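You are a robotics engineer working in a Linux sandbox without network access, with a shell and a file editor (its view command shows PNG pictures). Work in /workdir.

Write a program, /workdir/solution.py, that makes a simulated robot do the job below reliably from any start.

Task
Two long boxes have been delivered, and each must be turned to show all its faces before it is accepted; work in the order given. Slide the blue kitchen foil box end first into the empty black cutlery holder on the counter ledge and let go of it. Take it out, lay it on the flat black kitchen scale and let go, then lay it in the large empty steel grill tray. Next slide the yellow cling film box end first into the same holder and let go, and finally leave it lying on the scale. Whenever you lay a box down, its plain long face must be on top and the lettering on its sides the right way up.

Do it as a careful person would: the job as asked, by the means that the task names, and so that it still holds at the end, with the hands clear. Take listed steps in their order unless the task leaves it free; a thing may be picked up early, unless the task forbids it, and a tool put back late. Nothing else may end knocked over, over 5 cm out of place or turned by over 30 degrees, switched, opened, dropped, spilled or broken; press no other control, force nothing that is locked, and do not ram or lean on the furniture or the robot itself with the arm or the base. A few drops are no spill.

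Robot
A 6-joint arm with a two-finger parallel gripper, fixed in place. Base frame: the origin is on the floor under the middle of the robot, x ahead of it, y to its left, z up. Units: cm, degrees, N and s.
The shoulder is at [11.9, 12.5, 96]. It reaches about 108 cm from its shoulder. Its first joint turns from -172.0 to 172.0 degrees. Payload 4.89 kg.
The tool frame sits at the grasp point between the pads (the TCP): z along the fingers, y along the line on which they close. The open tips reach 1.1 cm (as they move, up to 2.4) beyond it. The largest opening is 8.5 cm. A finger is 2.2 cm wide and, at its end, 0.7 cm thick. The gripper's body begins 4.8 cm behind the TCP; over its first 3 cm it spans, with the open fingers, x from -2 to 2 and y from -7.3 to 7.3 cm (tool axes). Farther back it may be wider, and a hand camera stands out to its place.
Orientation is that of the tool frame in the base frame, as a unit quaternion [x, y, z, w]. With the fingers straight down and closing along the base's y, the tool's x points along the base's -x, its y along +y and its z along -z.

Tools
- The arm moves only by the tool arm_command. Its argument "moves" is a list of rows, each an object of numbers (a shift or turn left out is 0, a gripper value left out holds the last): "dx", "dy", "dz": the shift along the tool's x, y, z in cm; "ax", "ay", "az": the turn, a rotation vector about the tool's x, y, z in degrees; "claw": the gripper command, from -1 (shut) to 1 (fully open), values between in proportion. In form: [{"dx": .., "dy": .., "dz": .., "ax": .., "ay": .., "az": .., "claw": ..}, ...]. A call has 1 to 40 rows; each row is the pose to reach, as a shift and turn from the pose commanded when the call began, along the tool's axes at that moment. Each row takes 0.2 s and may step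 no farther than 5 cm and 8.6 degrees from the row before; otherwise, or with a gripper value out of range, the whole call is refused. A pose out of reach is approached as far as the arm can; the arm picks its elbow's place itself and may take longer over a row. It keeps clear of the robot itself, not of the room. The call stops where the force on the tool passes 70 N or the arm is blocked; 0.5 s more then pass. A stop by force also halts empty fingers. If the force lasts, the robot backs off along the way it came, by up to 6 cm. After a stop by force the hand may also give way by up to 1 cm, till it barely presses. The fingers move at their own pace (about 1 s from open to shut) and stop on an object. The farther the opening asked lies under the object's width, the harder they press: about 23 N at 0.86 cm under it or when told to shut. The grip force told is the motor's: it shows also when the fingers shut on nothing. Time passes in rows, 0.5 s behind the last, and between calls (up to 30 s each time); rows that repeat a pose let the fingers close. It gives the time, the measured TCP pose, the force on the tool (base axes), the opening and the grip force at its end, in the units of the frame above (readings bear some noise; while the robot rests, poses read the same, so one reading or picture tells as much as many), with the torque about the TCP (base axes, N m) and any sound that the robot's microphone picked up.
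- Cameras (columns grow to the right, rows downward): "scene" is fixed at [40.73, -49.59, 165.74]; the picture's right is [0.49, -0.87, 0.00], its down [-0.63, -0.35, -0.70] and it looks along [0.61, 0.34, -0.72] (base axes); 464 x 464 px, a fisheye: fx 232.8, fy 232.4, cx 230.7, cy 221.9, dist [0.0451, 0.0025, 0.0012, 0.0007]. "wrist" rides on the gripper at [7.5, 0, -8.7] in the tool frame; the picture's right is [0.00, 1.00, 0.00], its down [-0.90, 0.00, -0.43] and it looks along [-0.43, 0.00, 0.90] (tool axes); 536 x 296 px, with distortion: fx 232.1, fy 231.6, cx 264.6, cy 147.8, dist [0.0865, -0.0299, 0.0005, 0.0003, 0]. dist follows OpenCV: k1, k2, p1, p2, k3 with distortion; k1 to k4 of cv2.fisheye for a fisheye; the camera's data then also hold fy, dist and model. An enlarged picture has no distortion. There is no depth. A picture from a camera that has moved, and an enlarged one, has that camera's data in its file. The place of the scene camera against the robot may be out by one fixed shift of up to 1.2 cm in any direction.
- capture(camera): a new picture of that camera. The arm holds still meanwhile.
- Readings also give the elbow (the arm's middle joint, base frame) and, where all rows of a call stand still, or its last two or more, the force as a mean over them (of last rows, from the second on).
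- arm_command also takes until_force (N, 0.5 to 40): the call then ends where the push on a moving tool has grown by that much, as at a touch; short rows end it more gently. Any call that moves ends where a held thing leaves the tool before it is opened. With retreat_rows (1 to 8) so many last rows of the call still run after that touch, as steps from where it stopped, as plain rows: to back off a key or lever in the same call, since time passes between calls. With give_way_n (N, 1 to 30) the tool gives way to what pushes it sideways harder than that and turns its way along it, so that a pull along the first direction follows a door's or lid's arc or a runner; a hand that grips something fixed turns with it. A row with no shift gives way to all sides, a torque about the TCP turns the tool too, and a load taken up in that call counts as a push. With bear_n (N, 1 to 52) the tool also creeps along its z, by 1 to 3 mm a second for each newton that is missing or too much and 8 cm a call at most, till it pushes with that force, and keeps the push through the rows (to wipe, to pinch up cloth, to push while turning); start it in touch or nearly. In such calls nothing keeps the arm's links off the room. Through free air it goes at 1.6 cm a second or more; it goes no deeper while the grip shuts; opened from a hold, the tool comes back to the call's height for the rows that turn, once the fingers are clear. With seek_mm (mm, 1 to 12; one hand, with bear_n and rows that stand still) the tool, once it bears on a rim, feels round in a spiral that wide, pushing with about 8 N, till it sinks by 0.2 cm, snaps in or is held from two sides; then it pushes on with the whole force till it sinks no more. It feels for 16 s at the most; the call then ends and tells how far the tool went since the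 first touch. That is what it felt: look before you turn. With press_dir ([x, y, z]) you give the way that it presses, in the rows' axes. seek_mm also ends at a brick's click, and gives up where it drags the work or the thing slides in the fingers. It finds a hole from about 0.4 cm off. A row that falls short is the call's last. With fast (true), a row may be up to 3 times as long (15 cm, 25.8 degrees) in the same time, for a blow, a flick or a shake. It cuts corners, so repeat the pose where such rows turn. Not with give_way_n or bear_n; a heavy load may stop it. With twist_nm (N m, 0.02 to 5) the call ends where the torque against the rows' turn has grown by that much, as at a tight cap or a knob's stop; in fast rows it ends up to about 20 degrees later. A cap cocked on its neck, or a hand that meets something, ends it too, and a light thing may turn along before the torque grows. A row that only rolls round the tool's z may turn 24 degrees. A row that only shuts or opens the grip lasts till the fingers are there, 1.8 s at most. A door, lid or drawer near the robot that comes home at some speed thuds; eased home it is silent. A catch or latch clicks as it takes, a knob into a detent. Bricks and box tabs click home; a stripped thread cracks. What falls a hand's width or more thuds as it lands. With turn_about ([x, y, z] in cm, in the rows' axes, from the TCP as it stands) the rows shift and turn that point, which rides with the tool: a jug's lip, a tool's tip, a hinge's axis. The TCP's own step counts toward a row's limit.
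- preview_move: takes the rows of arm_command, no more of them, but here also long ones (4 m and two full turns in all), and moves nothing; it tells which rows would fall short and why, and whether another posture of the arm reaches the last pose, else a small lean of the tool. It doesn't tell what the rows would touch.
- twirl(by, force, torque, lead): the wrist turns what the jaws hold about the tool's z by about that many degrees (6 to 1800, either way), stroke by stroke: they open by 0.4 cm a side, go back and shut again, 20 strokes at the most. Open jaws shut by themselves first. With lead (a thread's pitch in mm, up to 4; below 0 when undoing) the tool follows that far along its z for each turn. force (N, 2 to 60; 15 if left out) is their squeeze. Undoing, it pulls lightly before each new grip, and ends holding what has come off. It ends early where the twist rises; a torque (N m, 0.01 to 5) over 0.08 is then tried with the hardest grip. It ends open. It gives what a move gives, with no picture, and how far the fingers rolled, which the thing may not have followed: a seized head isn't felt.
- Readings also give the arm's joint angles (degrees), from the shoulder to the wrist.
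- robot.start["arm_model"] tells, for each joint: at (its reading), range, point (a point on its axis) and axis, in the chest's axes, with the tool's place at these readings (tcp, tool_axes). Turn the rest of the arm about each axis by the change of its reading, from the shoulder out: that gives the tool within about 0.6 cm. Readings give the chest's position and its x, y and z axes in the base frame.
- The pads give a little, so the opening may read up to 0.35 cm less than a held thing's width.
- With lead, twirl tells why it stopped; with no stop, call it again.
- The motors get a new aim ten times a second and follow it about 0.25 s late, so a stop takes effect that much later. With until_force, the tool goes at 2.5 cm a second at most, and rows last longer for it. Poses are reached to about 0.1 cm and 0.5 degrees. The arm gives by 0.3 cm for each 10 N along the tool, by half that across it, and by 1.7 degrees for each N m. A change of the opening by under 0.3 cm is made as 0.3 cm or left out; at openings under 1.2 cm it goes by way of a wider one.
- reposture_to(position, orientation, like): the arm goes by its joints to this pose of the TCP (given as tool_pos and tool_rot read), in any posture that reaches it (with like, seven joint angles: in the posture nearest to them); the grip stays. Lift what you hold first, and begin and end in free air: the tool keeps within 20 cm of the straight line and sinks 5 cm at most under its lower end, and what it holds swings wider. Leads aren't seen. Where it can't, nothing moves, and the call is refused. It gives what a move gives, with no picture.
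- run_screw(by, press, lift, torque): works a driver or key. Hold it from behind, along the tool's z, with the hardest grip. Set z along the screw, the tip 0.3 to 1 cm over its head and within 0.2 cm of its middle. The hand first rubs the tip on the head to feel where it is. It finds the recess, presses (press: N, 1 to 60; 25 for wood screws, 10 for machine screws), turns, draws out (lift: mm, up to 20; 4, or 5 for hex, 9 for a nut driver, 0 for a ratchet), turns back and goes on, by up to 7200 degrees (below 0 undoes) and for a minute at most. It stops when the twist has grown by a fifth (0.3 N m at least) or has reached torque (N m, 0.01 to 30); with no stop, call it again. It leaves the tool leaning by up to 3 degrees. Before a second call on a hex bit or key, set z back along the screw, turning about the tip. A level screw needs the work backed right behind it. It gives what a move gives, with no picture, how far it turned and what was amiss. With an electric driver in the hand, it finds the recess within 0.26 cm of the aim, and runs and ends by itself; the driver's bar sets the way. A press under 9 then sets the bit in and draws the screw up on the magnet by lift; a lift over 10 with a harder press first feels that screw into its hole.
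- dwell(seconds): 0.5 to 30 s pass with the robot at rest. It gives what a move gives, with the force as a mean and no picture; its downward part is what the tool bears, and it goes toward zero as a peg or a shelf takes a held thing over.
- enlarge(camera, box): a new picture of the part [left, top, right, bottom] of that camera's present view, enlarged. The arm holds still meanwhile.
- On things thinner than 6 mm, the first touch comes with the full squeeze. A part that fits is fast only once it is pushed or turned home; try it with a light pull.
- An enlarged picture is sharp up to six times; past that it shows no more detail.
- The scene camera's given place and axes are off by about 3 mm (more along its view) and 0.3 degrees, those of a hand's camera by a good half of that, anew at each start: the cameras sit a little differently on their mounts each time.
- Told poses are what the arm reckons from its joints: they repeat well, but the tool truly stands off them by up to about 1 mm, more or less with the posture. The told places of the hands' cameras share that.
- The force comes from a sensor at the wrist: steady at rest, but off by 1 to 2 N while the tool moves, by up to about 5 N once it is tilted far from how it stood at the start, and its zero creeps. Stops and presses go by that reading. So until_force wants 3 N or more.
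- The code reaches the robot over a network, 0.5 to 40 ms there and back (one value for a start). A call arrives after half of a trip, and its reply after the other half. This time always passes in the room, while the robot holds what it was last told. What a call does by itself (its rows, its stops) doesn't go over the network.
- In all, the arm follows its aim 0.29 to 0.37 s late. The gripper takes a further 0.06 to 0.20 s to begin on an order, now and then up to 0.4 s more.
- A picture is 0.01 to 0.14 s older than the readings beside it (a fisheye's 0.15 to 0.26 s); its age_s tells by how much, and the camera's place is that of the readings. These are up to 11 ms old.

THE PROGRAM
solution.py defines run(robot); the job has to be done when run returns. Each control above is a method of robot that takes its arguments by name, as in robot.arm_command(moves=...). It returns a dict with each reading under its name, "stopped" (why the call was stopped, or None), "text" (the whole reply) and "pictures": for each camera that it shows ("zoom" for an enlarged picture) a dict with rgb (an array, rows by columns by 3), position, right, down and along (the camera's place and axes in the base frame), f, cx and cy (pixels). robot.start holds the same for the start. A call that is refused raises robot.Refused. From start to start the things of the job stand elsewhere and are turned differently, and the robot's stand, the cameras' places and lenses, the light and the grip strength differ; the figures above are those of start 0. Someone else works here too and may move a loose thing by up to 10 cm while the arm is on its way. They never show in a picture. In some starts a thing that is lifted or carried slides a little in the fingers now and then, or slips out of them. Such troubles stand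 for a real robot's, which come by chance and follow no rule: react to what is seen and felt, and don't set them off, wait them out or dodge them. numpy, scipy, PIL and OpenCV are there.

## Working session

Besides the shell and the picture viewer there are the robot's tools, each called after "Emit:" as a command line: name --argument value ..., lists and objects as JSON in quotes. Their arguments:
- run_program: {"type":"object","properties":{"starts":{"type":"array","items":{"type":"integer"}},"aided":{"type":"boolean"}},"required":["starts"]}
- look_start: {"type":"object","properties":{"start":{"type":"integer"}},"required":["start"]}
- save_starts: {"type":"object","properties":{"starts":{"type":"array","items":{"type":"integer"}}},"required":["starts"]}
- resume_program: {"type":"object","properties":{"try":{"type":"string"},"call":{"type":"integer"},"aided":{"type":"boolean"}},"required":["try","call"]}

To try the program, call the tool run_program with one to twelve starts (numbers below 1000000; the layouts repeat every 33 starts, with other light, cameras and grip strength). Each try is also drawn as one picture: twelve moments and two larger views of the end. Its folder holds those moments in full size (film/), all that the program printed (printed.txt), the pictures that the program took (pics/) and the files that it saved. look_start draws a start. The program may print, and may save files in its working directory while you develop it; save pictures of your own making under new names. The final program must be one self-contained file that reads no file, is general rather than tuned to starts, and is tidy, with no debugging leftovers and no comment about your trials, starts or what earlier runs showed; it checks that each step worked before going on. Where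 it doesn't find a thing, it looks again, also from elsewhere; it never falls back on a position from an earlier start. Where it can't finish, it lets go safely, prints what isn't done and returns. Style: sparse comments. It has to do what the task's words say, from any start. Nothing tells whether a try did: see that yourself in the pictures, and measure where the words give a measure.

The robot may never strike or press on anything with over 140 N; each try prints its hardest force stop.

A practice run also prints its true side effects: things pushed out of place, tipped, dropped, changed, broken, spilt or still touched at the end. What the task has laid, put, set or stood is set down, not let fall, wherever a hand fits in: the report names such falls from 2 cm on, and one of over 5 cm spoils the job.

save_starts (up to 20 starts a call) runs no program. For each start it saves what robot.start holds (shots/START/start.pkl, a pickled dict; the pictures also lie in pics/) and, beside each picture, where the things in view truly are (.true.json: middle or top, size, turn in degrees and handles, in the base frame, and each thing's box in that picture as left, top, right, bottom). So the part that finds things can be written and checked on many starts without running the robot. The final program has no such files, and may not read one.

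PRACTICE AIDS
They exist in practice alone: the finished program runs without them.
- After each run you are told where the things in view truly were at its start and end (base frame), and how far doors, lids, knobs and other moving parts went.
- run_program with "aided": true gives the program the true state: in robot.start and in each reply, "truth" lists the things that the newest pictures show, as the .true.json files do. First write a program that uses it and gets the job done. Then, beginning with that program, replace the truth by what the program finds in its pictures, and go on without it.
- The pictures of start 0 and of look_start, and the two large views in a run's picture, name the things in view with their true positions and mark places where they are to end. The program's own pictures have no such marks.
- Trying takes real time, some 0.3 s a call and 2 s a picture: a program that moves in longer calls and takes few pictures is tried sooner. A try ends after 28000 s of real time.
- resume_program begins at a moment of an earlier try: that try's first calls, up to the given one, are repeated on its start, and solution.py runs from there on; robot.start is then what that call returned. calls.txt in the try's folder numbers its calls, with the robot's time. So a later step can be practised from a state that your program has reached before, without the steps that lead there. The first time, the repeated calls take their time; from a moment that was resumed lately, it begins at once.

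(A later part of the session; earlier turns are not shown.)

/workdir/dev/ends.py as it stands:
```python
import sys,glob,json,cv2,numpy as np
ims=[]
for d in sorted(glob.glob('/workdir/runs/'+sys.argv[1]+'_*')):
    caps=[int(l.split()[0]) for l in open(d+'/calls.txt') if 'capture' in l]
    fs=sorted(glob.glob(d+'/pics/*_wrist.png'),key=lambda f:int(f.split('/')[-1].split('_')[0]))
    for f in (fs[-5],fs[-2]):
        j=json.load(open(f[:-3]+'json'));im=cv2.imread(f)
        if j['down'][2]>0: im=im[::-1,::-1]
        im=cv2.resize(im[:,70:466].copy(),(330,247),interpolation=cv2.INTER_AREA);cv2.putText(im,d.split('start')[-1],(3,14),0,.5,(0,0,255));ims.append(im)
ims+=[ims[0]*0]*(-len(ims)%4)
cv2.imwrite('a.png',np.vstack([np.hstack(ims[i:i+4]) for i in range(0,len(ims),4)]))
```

Emit:
run_program --starts '[1013,1014,1015,1016,1017,1018,1019,1020,1021,1022]'

```text
start 1013: the program ran to its end; ended at 554 s after 262 calls; force stops 0; side effects: none; picture: runs/020_start1013/film.png
truly, at the start (base frame, cm): kitchen foil box middle [51.6, 24.7, 93.0], turned 177.0 degrees; cutlery holder middle [75.5, 33.6, 122.5], turned -2.0 degrees; kitchen scale pan top [60.2, -18.0, 91.8], turned -178.0 degrees; grill tray middle [54.8, -56.3, 91.2], turned -54.0 degrees; cling film box middle [73.2, 11.3, 93.0], turned -162.0 degrees
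truly, at the end (base frame, cm): kitchen foil box middle [54.9, -55.9, 93.4], turned -80.0 degrees; cutlery holder middle [75.5, 33.6, 122.5], turned -2.0 degrees; kitchen scale pan top [60.2, -18.0, 91.8], turned -178.0 degrees; grill tray middle [54.8, -56.3, 91.2], turned -54.0 degrees; cling film box middle [60.5, -17.9, 94.8], turned -178.0 degrees
truly, parts that move: order bar 21 key slides from 0 (shut) to 3 (open) mm: -0 at the start, -0 to -0 on the way, -0 at the end; order bar 22 key slides from 0 (shut) to 3 (open) mm: -0 at the start, -0 to -0 on the way, -0 at the end; order bar 23 key slides from 0 (shut) to 3 (open) mm: -0 at the start, -0 to -0 on the way, -0 at the end; order bar 24 key slides from 0 (shut) to 3 (open) mm: -0 at the start, -0 to -0 on the way, -0 at the end; kitchen scale tare button slides from 0 (shut) to 2 (open) mm: -0 at the start, -0 to -0 on the way, -0 at the end; top wrapping bench drawer slides from 0 (shut) to 352 (open) mm: 0 at the start, 0 to 0 on the way, 0 at the end; right pizza warmer door slides from 0 (shut) to 350 (open) mm: 0 at the start, 0 to 0 on the way, 0 at the end
yellow box to the holder: the box slipped out of the fingers

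start 1014: the program ran to its end; ended at 496 s after 240 calls; force stops 0; side effects: none; picture: runs/020_start1014/film.png
truly, at the start (base frame, cm): kitchen foil box middle [41.7, 7.1, 93.0], turned 88.0 degrees; cutlery holder middle [82.8, 12.2, 122.5], turned 170.0 degrees; kitchen scale pan top [48.2, -29.0, 91.8], turned 178.0 degrees; grill tray middle [52.9, -61.3, 91.2], turned -149.0 degrees; cling film box middle [63.4, 8.3, 93.0], turned 178.0 degrees
truly, at the end (base frame, cm): kitchen foil box middle [53.2, -60.6, 93.4], turned -176.0 degrees; cutlery holder middle [82.8, 12.2, 122.5], turned 170.0 degrees; kitchen scale pan top [48.2, -29.0, 91.8], turned 178.0 degrees; grill tray middle [52.9, -61.3, 91.2], turned -149.0 degrees; cling film box middle [48.0, -29.0, 94.8], turned 177.0 degrees; dinner plate middle [90.2, -39.1, 120.4], turned -62.0 degrees; dinner plate middle [90.1, -39.0, 119.5], turned -87.0 degrees; dinner plate middle [90.2, -38.9, 118.6], turned -144.0 degrees; dinner plate middle [90.2, -39.0, 117.6], turned -136.0 degrees; dinner plate middle [90.2, -39.0, 116.7], turned 60.0 degrees; dinner plate middle [90.1, -39.0, 115.8], turned -33.0 degrees
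truly, parts that move: order bar 21 key slides from 0 (shut) to 3 (open) mm: -0 at the start, -0 to -0 on the way, -0 at the end; order bar 22 key slides from 0 (shut) to 3 (open) mm: -0 at the start, -0 to -0 on the way, -0 at the end; order bar 23 key slides from 0 (shut) to 3 (open) mm: -0 at the start, -0 to -0 on the way, -0 at the end; order bar 24 key slides from 0 (shut) to 3 (open) mm: -0 at the start, -0 to -0 on the way, -0 at the end; kitchen scale tare button slides from 0 (shut) to 2 (open) mm: -0 at the start, -0 to -0 on the way, -0 at the end; top wrapping bench drawer slides from 0 (shut) to 352 (open) mm: 0 at the start, 0 to 0 on the way, 0 at the end

start 1015: the program ran to its end; ended at 494 s after 243 calls; force stops 0; side effects: none; picture: runs/020_start1015/film.png
truly, at the start (base frame, cm): kitchen foil box middle [38.8, 1.1, 93.0], turned -131.0 degrees; cutlery holder middle [82.3, 2.6, 122.5], turned 85.0 degrees; kitchen scale pan top [49.8, -32.0, 91.8], turned 175.0 degrees; grill tray middle [45.1, -67.5, 91.2], turned 143.0 degrees; cling film box middle [63.1, 5.2, 93.0], turned 105.0 degrees
truly, at the end (base frame, cm): kitchen foil box middle [44.9, -67.6, 93.4], turned 116.0 degrees; cutlery holder middle [82.3, 2.5, 122.5], turned 85.0 degrees; grill tray middle [45.1, -67.5, 91.2], turned 143.0 degrees; cling film box middle [49.8, -32.2, 94.8], turned -5.0 degrees; kitchen scale middle [50.0, -30.2, 90.9], turned 175.0 degrees; dinner plate middle [75.8, -42.6, 115.8], turned -36.0 degrees; dinner plate middle [75.8, -42.6, 116.7], turned 57.0 degrees; dinner plate middle [75.8, -42.5, 117.6], turned -139.0 degrees; dinner plate middle [75.8, -42.5, 118.6], turned -147.0 degrees; dinner plate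 middle [75.7, -42.6, 119.5], turned -89.0 degrees; dinner plate middle [75.8, -42.7, 120.4], turned -65.0 degrees; dinner plate middle [78.0, -18.1, 115.8], turned -59.0 degrees; dinner plate middle [78.0, -18.1, 116.7], turned 79.0 degrees; dinner plate middle [77.9, -18.1, 117.7], turned -143.0 degrees; dinner plate middle [78.0, -18.2, 118.6], turned -142.0 degrees; dinner plate middle [78.0, -18.1, 119.5], turned -111.0 degrees
truly, parts that move: kitchen scale tare button slides from 0 (shut) to 2 (open) mm: -0 at the start, -0 to -0 on the way, -0 at the end; top wrapping bench drawer slides from 0 (shut) to 352 (open) mm: 0 at the start, 0 to 0 on the way, 0 at the end; order bar 21 key slides from 0 (shut) to 3 (open) mm: -0 at the start, -0 to -0 on the way, -0 at the end
blue box to the holder: the blue box has moved

start 1016: the program ran to its end; ended at 544 s after 259 calls; force stops 0; side effects: none; picture: runs/020_start1016/film.png
truly, at the start (base frame, cm): kitchen foil box middle [32.4, 3.2, 93.0], turned 86.0 degrees; cutlery holder middle [72.3, 9.3, 122.5], turned 145.0 degrees; kitchen scale pan top [37.7, -33.1, 91.8], turned 176.0 degrees; grill tray middle [46.3, -79.0, 91.2], turned 4.0 degrees; cling film box middle [56.6, 6.1, 93.0], turned 157.0 degrees
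truly, at the end (base frame, cm): kitchen foil box middle [46.7, -78.6, 93.4], turned -24.0 degrees; grill tray middle [46.3, -79.0, 91.2], turned 4.0 degrees; cling film box middle [37.6, -33.3, 94.8], turned -5.0 degrees; dinner plate middle [77.6, -44.5, 120.4], turned -64.0 degrees; dinner plate middle [77.5, -44.4, 119.5], turned -89.0 degrees; dinner plate middle [77.6, -44.3, 118.6], turned -146.0 degrees; dinner plate middle [77.6, -44.3, 117.6], turned -138.0 degrees; dinner plate middle [77.6, -44.4, 116.7], turned 58.0 degrees; dinner plate middle [77.6, -44.4, 115.8], turned -35.0 degrees; kitchen scale middle [37.9, -31.3, 90.9], turned 176.0 degrees
truly, parts that move: kitchen scale tare button slides from 0 (shut) to 2 (open) mm: -0 at the start, -0 to -0 on the way, -0 at the end; top wrapping bench drawer slides from 0 (shut) to 352 (open) mm: 0 at the start, 0 to 0 on the way, 0 at the end; right pizza warmer door slides from 0 (shut) to 350 (open) mm: 0 at the start, 0 to 0 on the way, 0 at the end
the blue box sits badly in the fingers and is put back

start 1017: the program ran to its end; ended at 522 s after 245 calls; force stops 0; side effects: none; picture: runs/020_start1017/film.png
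truly, at the start (base frame, cm): kitchen foil box middle [55.8, 11.6, 93.0], turned 126.0 degrees; cutlery holder middle [84.7, 12.7, 122.5], turned 86.0 degrees; kitchen scale pan top [63.6, -29.3, 91.8], turned 179.0 degrees; grill tray middle [65.9, -72.1, 91.2], turned 5.0 degrees; cling film box middle [80.6, 7.0, 93.0], turned 68.0 degrees
truly, at the end (base frame, cm): kitchen foil box middle [65.7, -72.2, 93.4], turned 158.0 degrees; cutlery holder middle [84.7, 12.7, 122.5], turned 86.0 degrees; kitchen scale pan top [63.6, -29.3, 91.8], turned 179.0 degrees; grill tray middle [65.9, -72.1, 91.2], turned 5.0 degrees; cling film box middle [64.3, -30.3, 94.8], turned 163.0 degrees; order bar 21 key middle [22.7, -86.7, 93.8], slid to -0.0 (shut 0.0, open 0.3); order bar 22 key middle [17.5, -86.6, 93.8], slid to -0.0 (shut 0.0, open 0.3); order bar 23 key middle [12.3, -86.5, 93.8], slid to -0.0 (shut 0.0, open 0.3)
truly, parts that move: order bar 21 key slides from 0 (shut) to 3 (open) mm: -0 at the start, -0 to -0 on the way, -0 at the end; order bar 22 key slides from 0 (shut) to 3 (open) mm: -0 at the start, -0 to -0 on the way, -0 at the end; order bar 23 key slides from 0 (shut) to 3 (open) mm: -0 at the start, -0 to -0 on the way, -0 at the end; kitchen scale tare button slides from 0 (shut) to 2 (open) mm: -0 at the start, -0 to -0 on the way, -0 at the end; top wrapping bench drawer slides from 0 (shut) to 352 (open) mm: 0 at the start, 0 to 0 on the way, 0 at the end

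start 1018: the program ran to its end; ended at 984 s after 496 calls; force stops 0; side effects: none; picture: runs/020_start1018/film.png
truly, at the start (base frame, cm): kitchen foil box middle [33.8, 8.3, 93.0], turned 92.0 degrees; cutlery holder middle [67.0, 23.8, 122.5], turned 74.0 degrees; kitchen scale pan top [42.9, -27.2, 91.8], turned -178.0 degrees; grill tray middle [61.9, -63.3, 91.2], turned -89.0 degrees; cling film box middle [58.6, 4.3, 93.0], turned 180.0 degrees
truly, at the end (base frame, cm): kitchen foil box middle [55.4, -63.6, 93.4], turned -90.0 degrees; cutlery holder middle [67.0, 23.8, 122.5], turned 74.0 degrees; kitchen scale pan top [42.9, -27.2, 91.8], turned -178.0 degrees; grill tray middle [61.9, -63.3, 91.2], turned -89.0 degrees; cling film box middle [42.6, -27.4, 94.8], turned 2.0 degrees; kitchen scale middle [42.8, -25.4, 90.9], turned -178.0 degrees; kitchen scale tare button middle [37.1, -17.0, 91.9], slid to -0.0 (shut 0.0, open 0.2); dinner plate middle [79.5, -30.1, 115.8], turned -29.0 degrees; dinner plate middle [79.5, -30.0, 116.7], turned 64.0 degrees; dinner plate middle [79.5, -30.0, 117.6], turned -132.0 degrees; dinner plate middle [79.5, -29.9, 118.6], turned -140.0 degrees; dinner plate middle [79.4, -30.0, 119.5], turned -82.0 degrees; dinner plate middle [79.5, -30.1, 120.4], turned -58.0 degrees; dinner plate middle [78.8, -5.5, 115.8], turned -52.0 degrees; dinner plate middle [78.7, -5.4, 116.7], turned 86.0 degrees; dinner plate middle [78.7, -5.5, 117.7], turned -136.0 degrees
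truly, parts that move: kitchen scale tare button slides from 0 (shut) to 2 (open) mm: -0 at the start, -0 to -0 on the way, -0 at the end; top wrapping bench drawer slides from 0 (shut) to 352 (open) mm: 0 at the start, 0 to 0 on the way, 0 at the end
blue box to the tray: the box did not seat at the tray
blue box to the tray: the blue box has moved

start 1019: the program ran to its end; ended at 497 s after 252 calls; force stops 0; side effects: none; picture: runs/020_start1019/film.png
truly, at the start (base frame, cm): kitchen foil box middle [42.9, 10.2, 93.0], turned 84.0 degrees; cutlery holder middle [78.4, 23.3, 122.5], turned -84.0 degrees; kitchen scale pan top [47.2, -26.2, 91.8], turned 174.0 degrees; grill tray middle [58.6, -60.9, 91.2], turned 35.0 degrees; cling film box middle [64.1, 5.3, 93.0], turned -52.0 degrees
truly, at the end (base frame, cm): kitchen foil box middle [58.6, -61.1, 93.4], turned 7.0 degrees; cutlery holder middle [78.4, 23.3, 122.5], turned -84.0 degrees; kitchen scale pan top [47.2, -26.2, 91.8], turned 174.0 degrees; grill tray middle [58.6, -60.9, 91.2], turned 35.0 degrees; cling film box middle [46.3, -26.2, 94.8], turned 175.0 degrees; kitchen scale middle [47.4, -24.4, 90.9], turned 174.0 degrees; dinner plate middle [83.5, -29.8, 115.8], turned -37.0 degrees; dinner plate middle [83.5, -29.7, 116.7], turned 56.0 degrees; dinner plate middle [83.5, -29.7, 117.6], turned -140.0 degrees; dinner plate middle [83.5, -29.6, 118.6], turned -147.0 degrees; dinner plate middle [83.4, -29.7, 119.5], turned -90.0 degrees; dinner plate middle [83.5, -29.8, 120.4], turned -66.0 degrees
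truly, parts that move: kitchen scale tare button slides from 0 (shut) to 2 (open) mm: -0 at the start, -0 to -0 on the way, -0 at the end; top wrapping bench drawer slides from 0 (shut) to 352 (open) mm: 0 at the start, 0 to 0 on the way, 0 at the end; order bar 21 key slides from 0 (shut) to 3 (open) mm: -0 at the start, -0 to -0 on the way, -0 at the end; order bar 22 key slides from 0 (shut) to 3 (open) mm: -0 at the start, -0 to -0 on the way, -0 at the end; order bar 23 key slides from 0 (shut) to 3 (open) mm: -0 at the start, -0 to -0 on the way, -0 at the end
yellow box to the holder: the box slipped out of the fingers

start 1020: the program ran to its end; ended at 547 s after 280 calls; force stops 0; side effects: none; picture: runs/020_start1020/film.png
truly, at the start (base frame, cm): kitchen foil box middle [38.5, 15.7, 93.0], turned 88.0 degrees; cutlery holder middle [72.0, 14.0, 122.5], turned 174.0 degrees; kitchen scale pan top [45.4, -20.3, 91.8], turned 178.0 degrees; grill tray middle [54.9, -57.2, 91.2], turned 16.0 degrees; cling film box middle [60.9, 9.4, 93.0], turned 172.0 degrees
truly, at the end (base frame, cm): kitchen foil box middle [55.0, -56.9, 93.4], turned -12.0 degrees; kitchen scale pan top [45.4, -20.3, 91.8], turned 178.0 degrees; grill tray middle [54.9, -57.2, 91.2], turned 16.0 degrees; cling film box middle [45.2, -20.1, 94.8], turned 178.0 degrees
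truly, parts that move: kitchen scale tare button slides from 0 (shut) to 2 (open) mm: -0 at the start, -0 to -0 on the way, -0 at the end; top wrapping bench drawer slides from 0 (shut) to 352 (open) mm: 0 at the start, 0 to 0 on the way, 0 at the end; right pizza warmer door slides from 0 (shut) to 350 (open) mm: 0 at the start, 0 to 0 on the way, 0 at the end

start 1021: the program ran to its end; ended at 500 s after 250 calls; force stops 0; side effects: none; picture: runs/020_start1021/film.png
truly, at the start (base frame, cm): kitchen foil box middle [39.2, 12.9, 93.0], turned -104.0 degrees; cutlery holder middle [82.8, 4.7, 122.5], turned 85.0 degrees; kitchen scale pan top [36.6, -28.7, 91.8], turned 175.0 degrees; grill tray middle [41.3, -62.5, 91.2], turned -124.0 degrees; cling film box middle [56.6, 7.0, 93.0], turned 86.0 degrees
truly, at the end (base frame, cm): kitchen foil box middle [41.0, -62.1, 93.4], turned -152.0 degrees; cutlery holder middle [82.8, 4.7, 122.5], turned 85.0 degrees; kitchen scale pan top [36.6, -28.7, 91.8], turned 175.0 degrees; grill tray middle [41.3, -62.5, 91.2], turned -124.0 degrees; cling film box middle [36.5, -28.8, 94.8], turned -5.0 degrees; kitchen scale middle [36.8, -27.0, 90.9], turned 175.0 degrees; dinner plate middle [76.3, -40.4, 119.5], turned -89.0 degrees; dinner plate middle [76.4, -40.3, 118.6], turned -146.0 degrees; dinner plate middle [76.4, -40.5, 120.4], turned -65.0 degrees; dinner plate middle [76.4, -40.4, 117.6], turned -138.0 degrees; dinner plate middle [76.4, -40.4, 116.7], turned 57.0 degrees; dinner plate middle [76.4, -40.5, 115.8], turned -36.0 degrees
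truly, parts that move: kitchen scale tare button slides from 0 (shut) to 2 (open) mm: -0 at the start, -0 to -0 on the way, -0 at the end; top wrapping bench drawer slides from 0 (shut) to 352 (open) mm: 0 at the start, 0 to 0 on the way, 0 at the end; right pizza warmer door slides from 0 (shut) to 350 (open) mm: 0 at the start, 0 to 0 on the way, 0 at the end

start 1022: the program ran to its end; ended at 452 s after 217 calls; force stops 0; side effects: none; picture: runs/020_start1022/film.png
truly, at the start (base frame, cm): kitchen foil box middle [36.4, -4.3, 93.0], turned -86.0 degrees; cutlery holder middle [76.8, 11.3, 122.5], turned -109.0 degrees; kitchen scale pan top [46.2, -39.5, 91.8], turned 179.0 degrees; grill tray middle [51.1, -71.9, 91.2], turned 29.0 degrees; cling film box middle [55.6, -4.2, 93.0], turned 97.0 degrees
truly, at the end (base frame, cm): kitchen foil box middle [51.1, -71.6, 93.4], turned 55.0 degrees; cutlery holder middle [76.8, 11.3, 122.5], turned -109.0 degrees; kitchen scale pan top [46.2, -39.5, 91.8], turned 179.0 degrees; grill tray middle [51.1, -71.9, 91.2], turned 29.0 degrees; cling film box middle [46.1, -39.7, 94.8], turned -1.0 degrees; kitchen scale middle [46.3, -37.7, 90.9], turned 179.0 degrees
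truly, parts that move: order bar 21 key slides from 0 (shut) to 3 (open) mm: -0 at the start, -0 to -0 on the way, -0 at the end; order bar 22 key slides from 0 (shut) to 3 (open) mm: -0 at the start, -0 to -0 on the way, -0 at the end; order bar 23 key slides from 0 (shut) to 3 (open) mm: -0 at the start, -0 to -0 on the way, -0 at the end; order bar 24 key slides from 0 (shut) to 3 (open) mm: -0 at the start, -0 to -0 on the way, -0 at the end; order bar undo key slides from 0 (shut) to 3 (open) mm: -0 at the start, -0 to -0 on the way, -0 at the end; kitchen scale tare button slides from 0 (shut) to 2 (open) mm: -0 at the start, -0 to -0 on the way, -0 at the end; top wrapping bench drawer slides from 0 (shut) to 352 (open) mm: 0 at the start, 0 to 0 on the way, 0 at the end
```

```bash
cd /workdir; md5sum solution.py dev/final_v1.py; wc -l solution.py; cd dev; python3 ends.py 020; ls ../runs | tail -12
```

```text
5013ae1a46af7e475532c890e04e02d0  solution.py
5013ae1a46af7e475532c890e04e02d0  dev/final_v1.py
1404 solution.py
019_start1011
019_start1012
020_start1013
020_start1014
020_start1015
020_start1016
020_start1017
020_start1018
020_start1019
020_start1020
020_start1021
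020_start1022
```

View /workdir/dev/a.png

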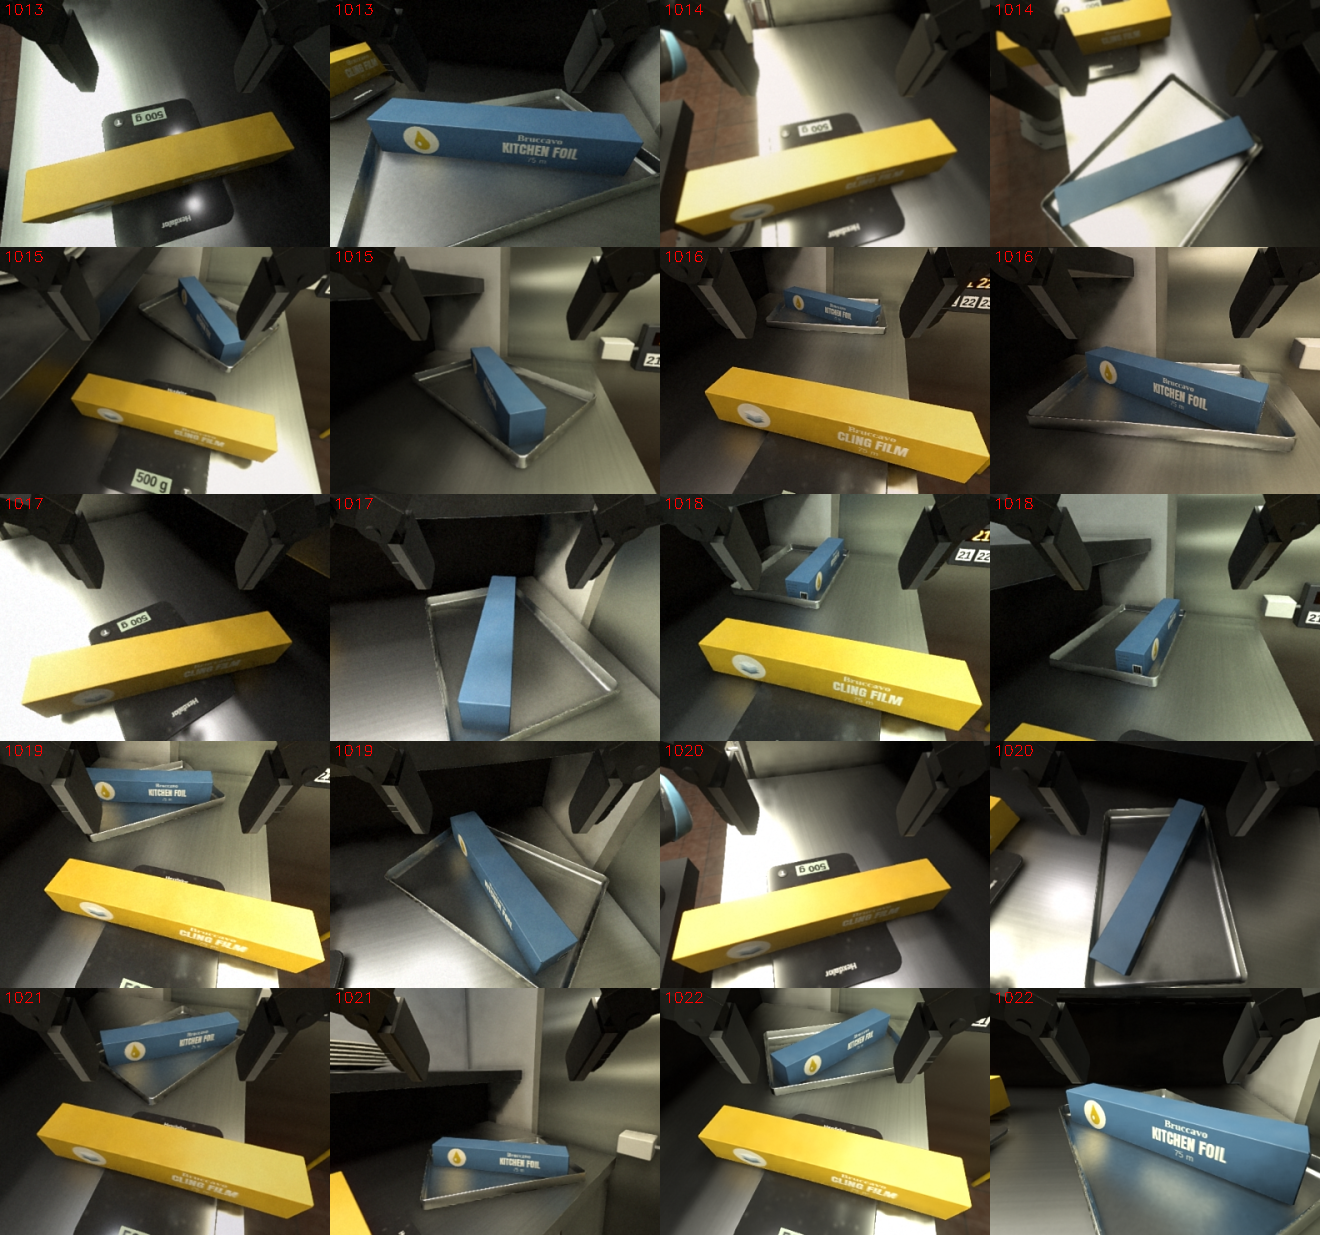

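```bash
cd /workdir; cat runs/020_start1018/printed.txt; ls runs/020_start1018; cat dev/ends.py
```

```text
blue box to the tray: the box did not seat at the tray
blue box to the tray: the blue box has moved
calls.txt
film
film.png
pics
printed.txt
solution.py
import sys,glob,json,cv2,numpy as np
ims=[]
for d in sorted(glob.glob('/workdir/runs/'+sys.argv[1]+'_*')):
    caps=[int(l.split()[0]) for l in open(d+'/calls.txt') if 'capture' in l]
    fs=sorted(glob.glob(d+'/pics/*_wrist.png'),key=lambda f:int(f.split('/')[-1].split('_')[0]))
    for f in (fs[-5],fs[-2]):
        j=json.load(open(f[:-3]+'json'));im=cv2.imread(f)
        if j['down'][2]>0: im=im[::-1,::-1]
        im=cv2.resize(im[:,70:466].copy(),(330,247),interpolation=cv2.INTER_AREA);cv2.putText(im,d.split('start')[-1],(3,14),0,.5,(0,0,255));ims.append(im)
ims+=[ims[0]*0]*(-len(ims)%4)
cv2.imwrite('a.png',np.vstack([np.hstack(ims[i:i+4]) for i in range(0,len(ims),4)]))
```

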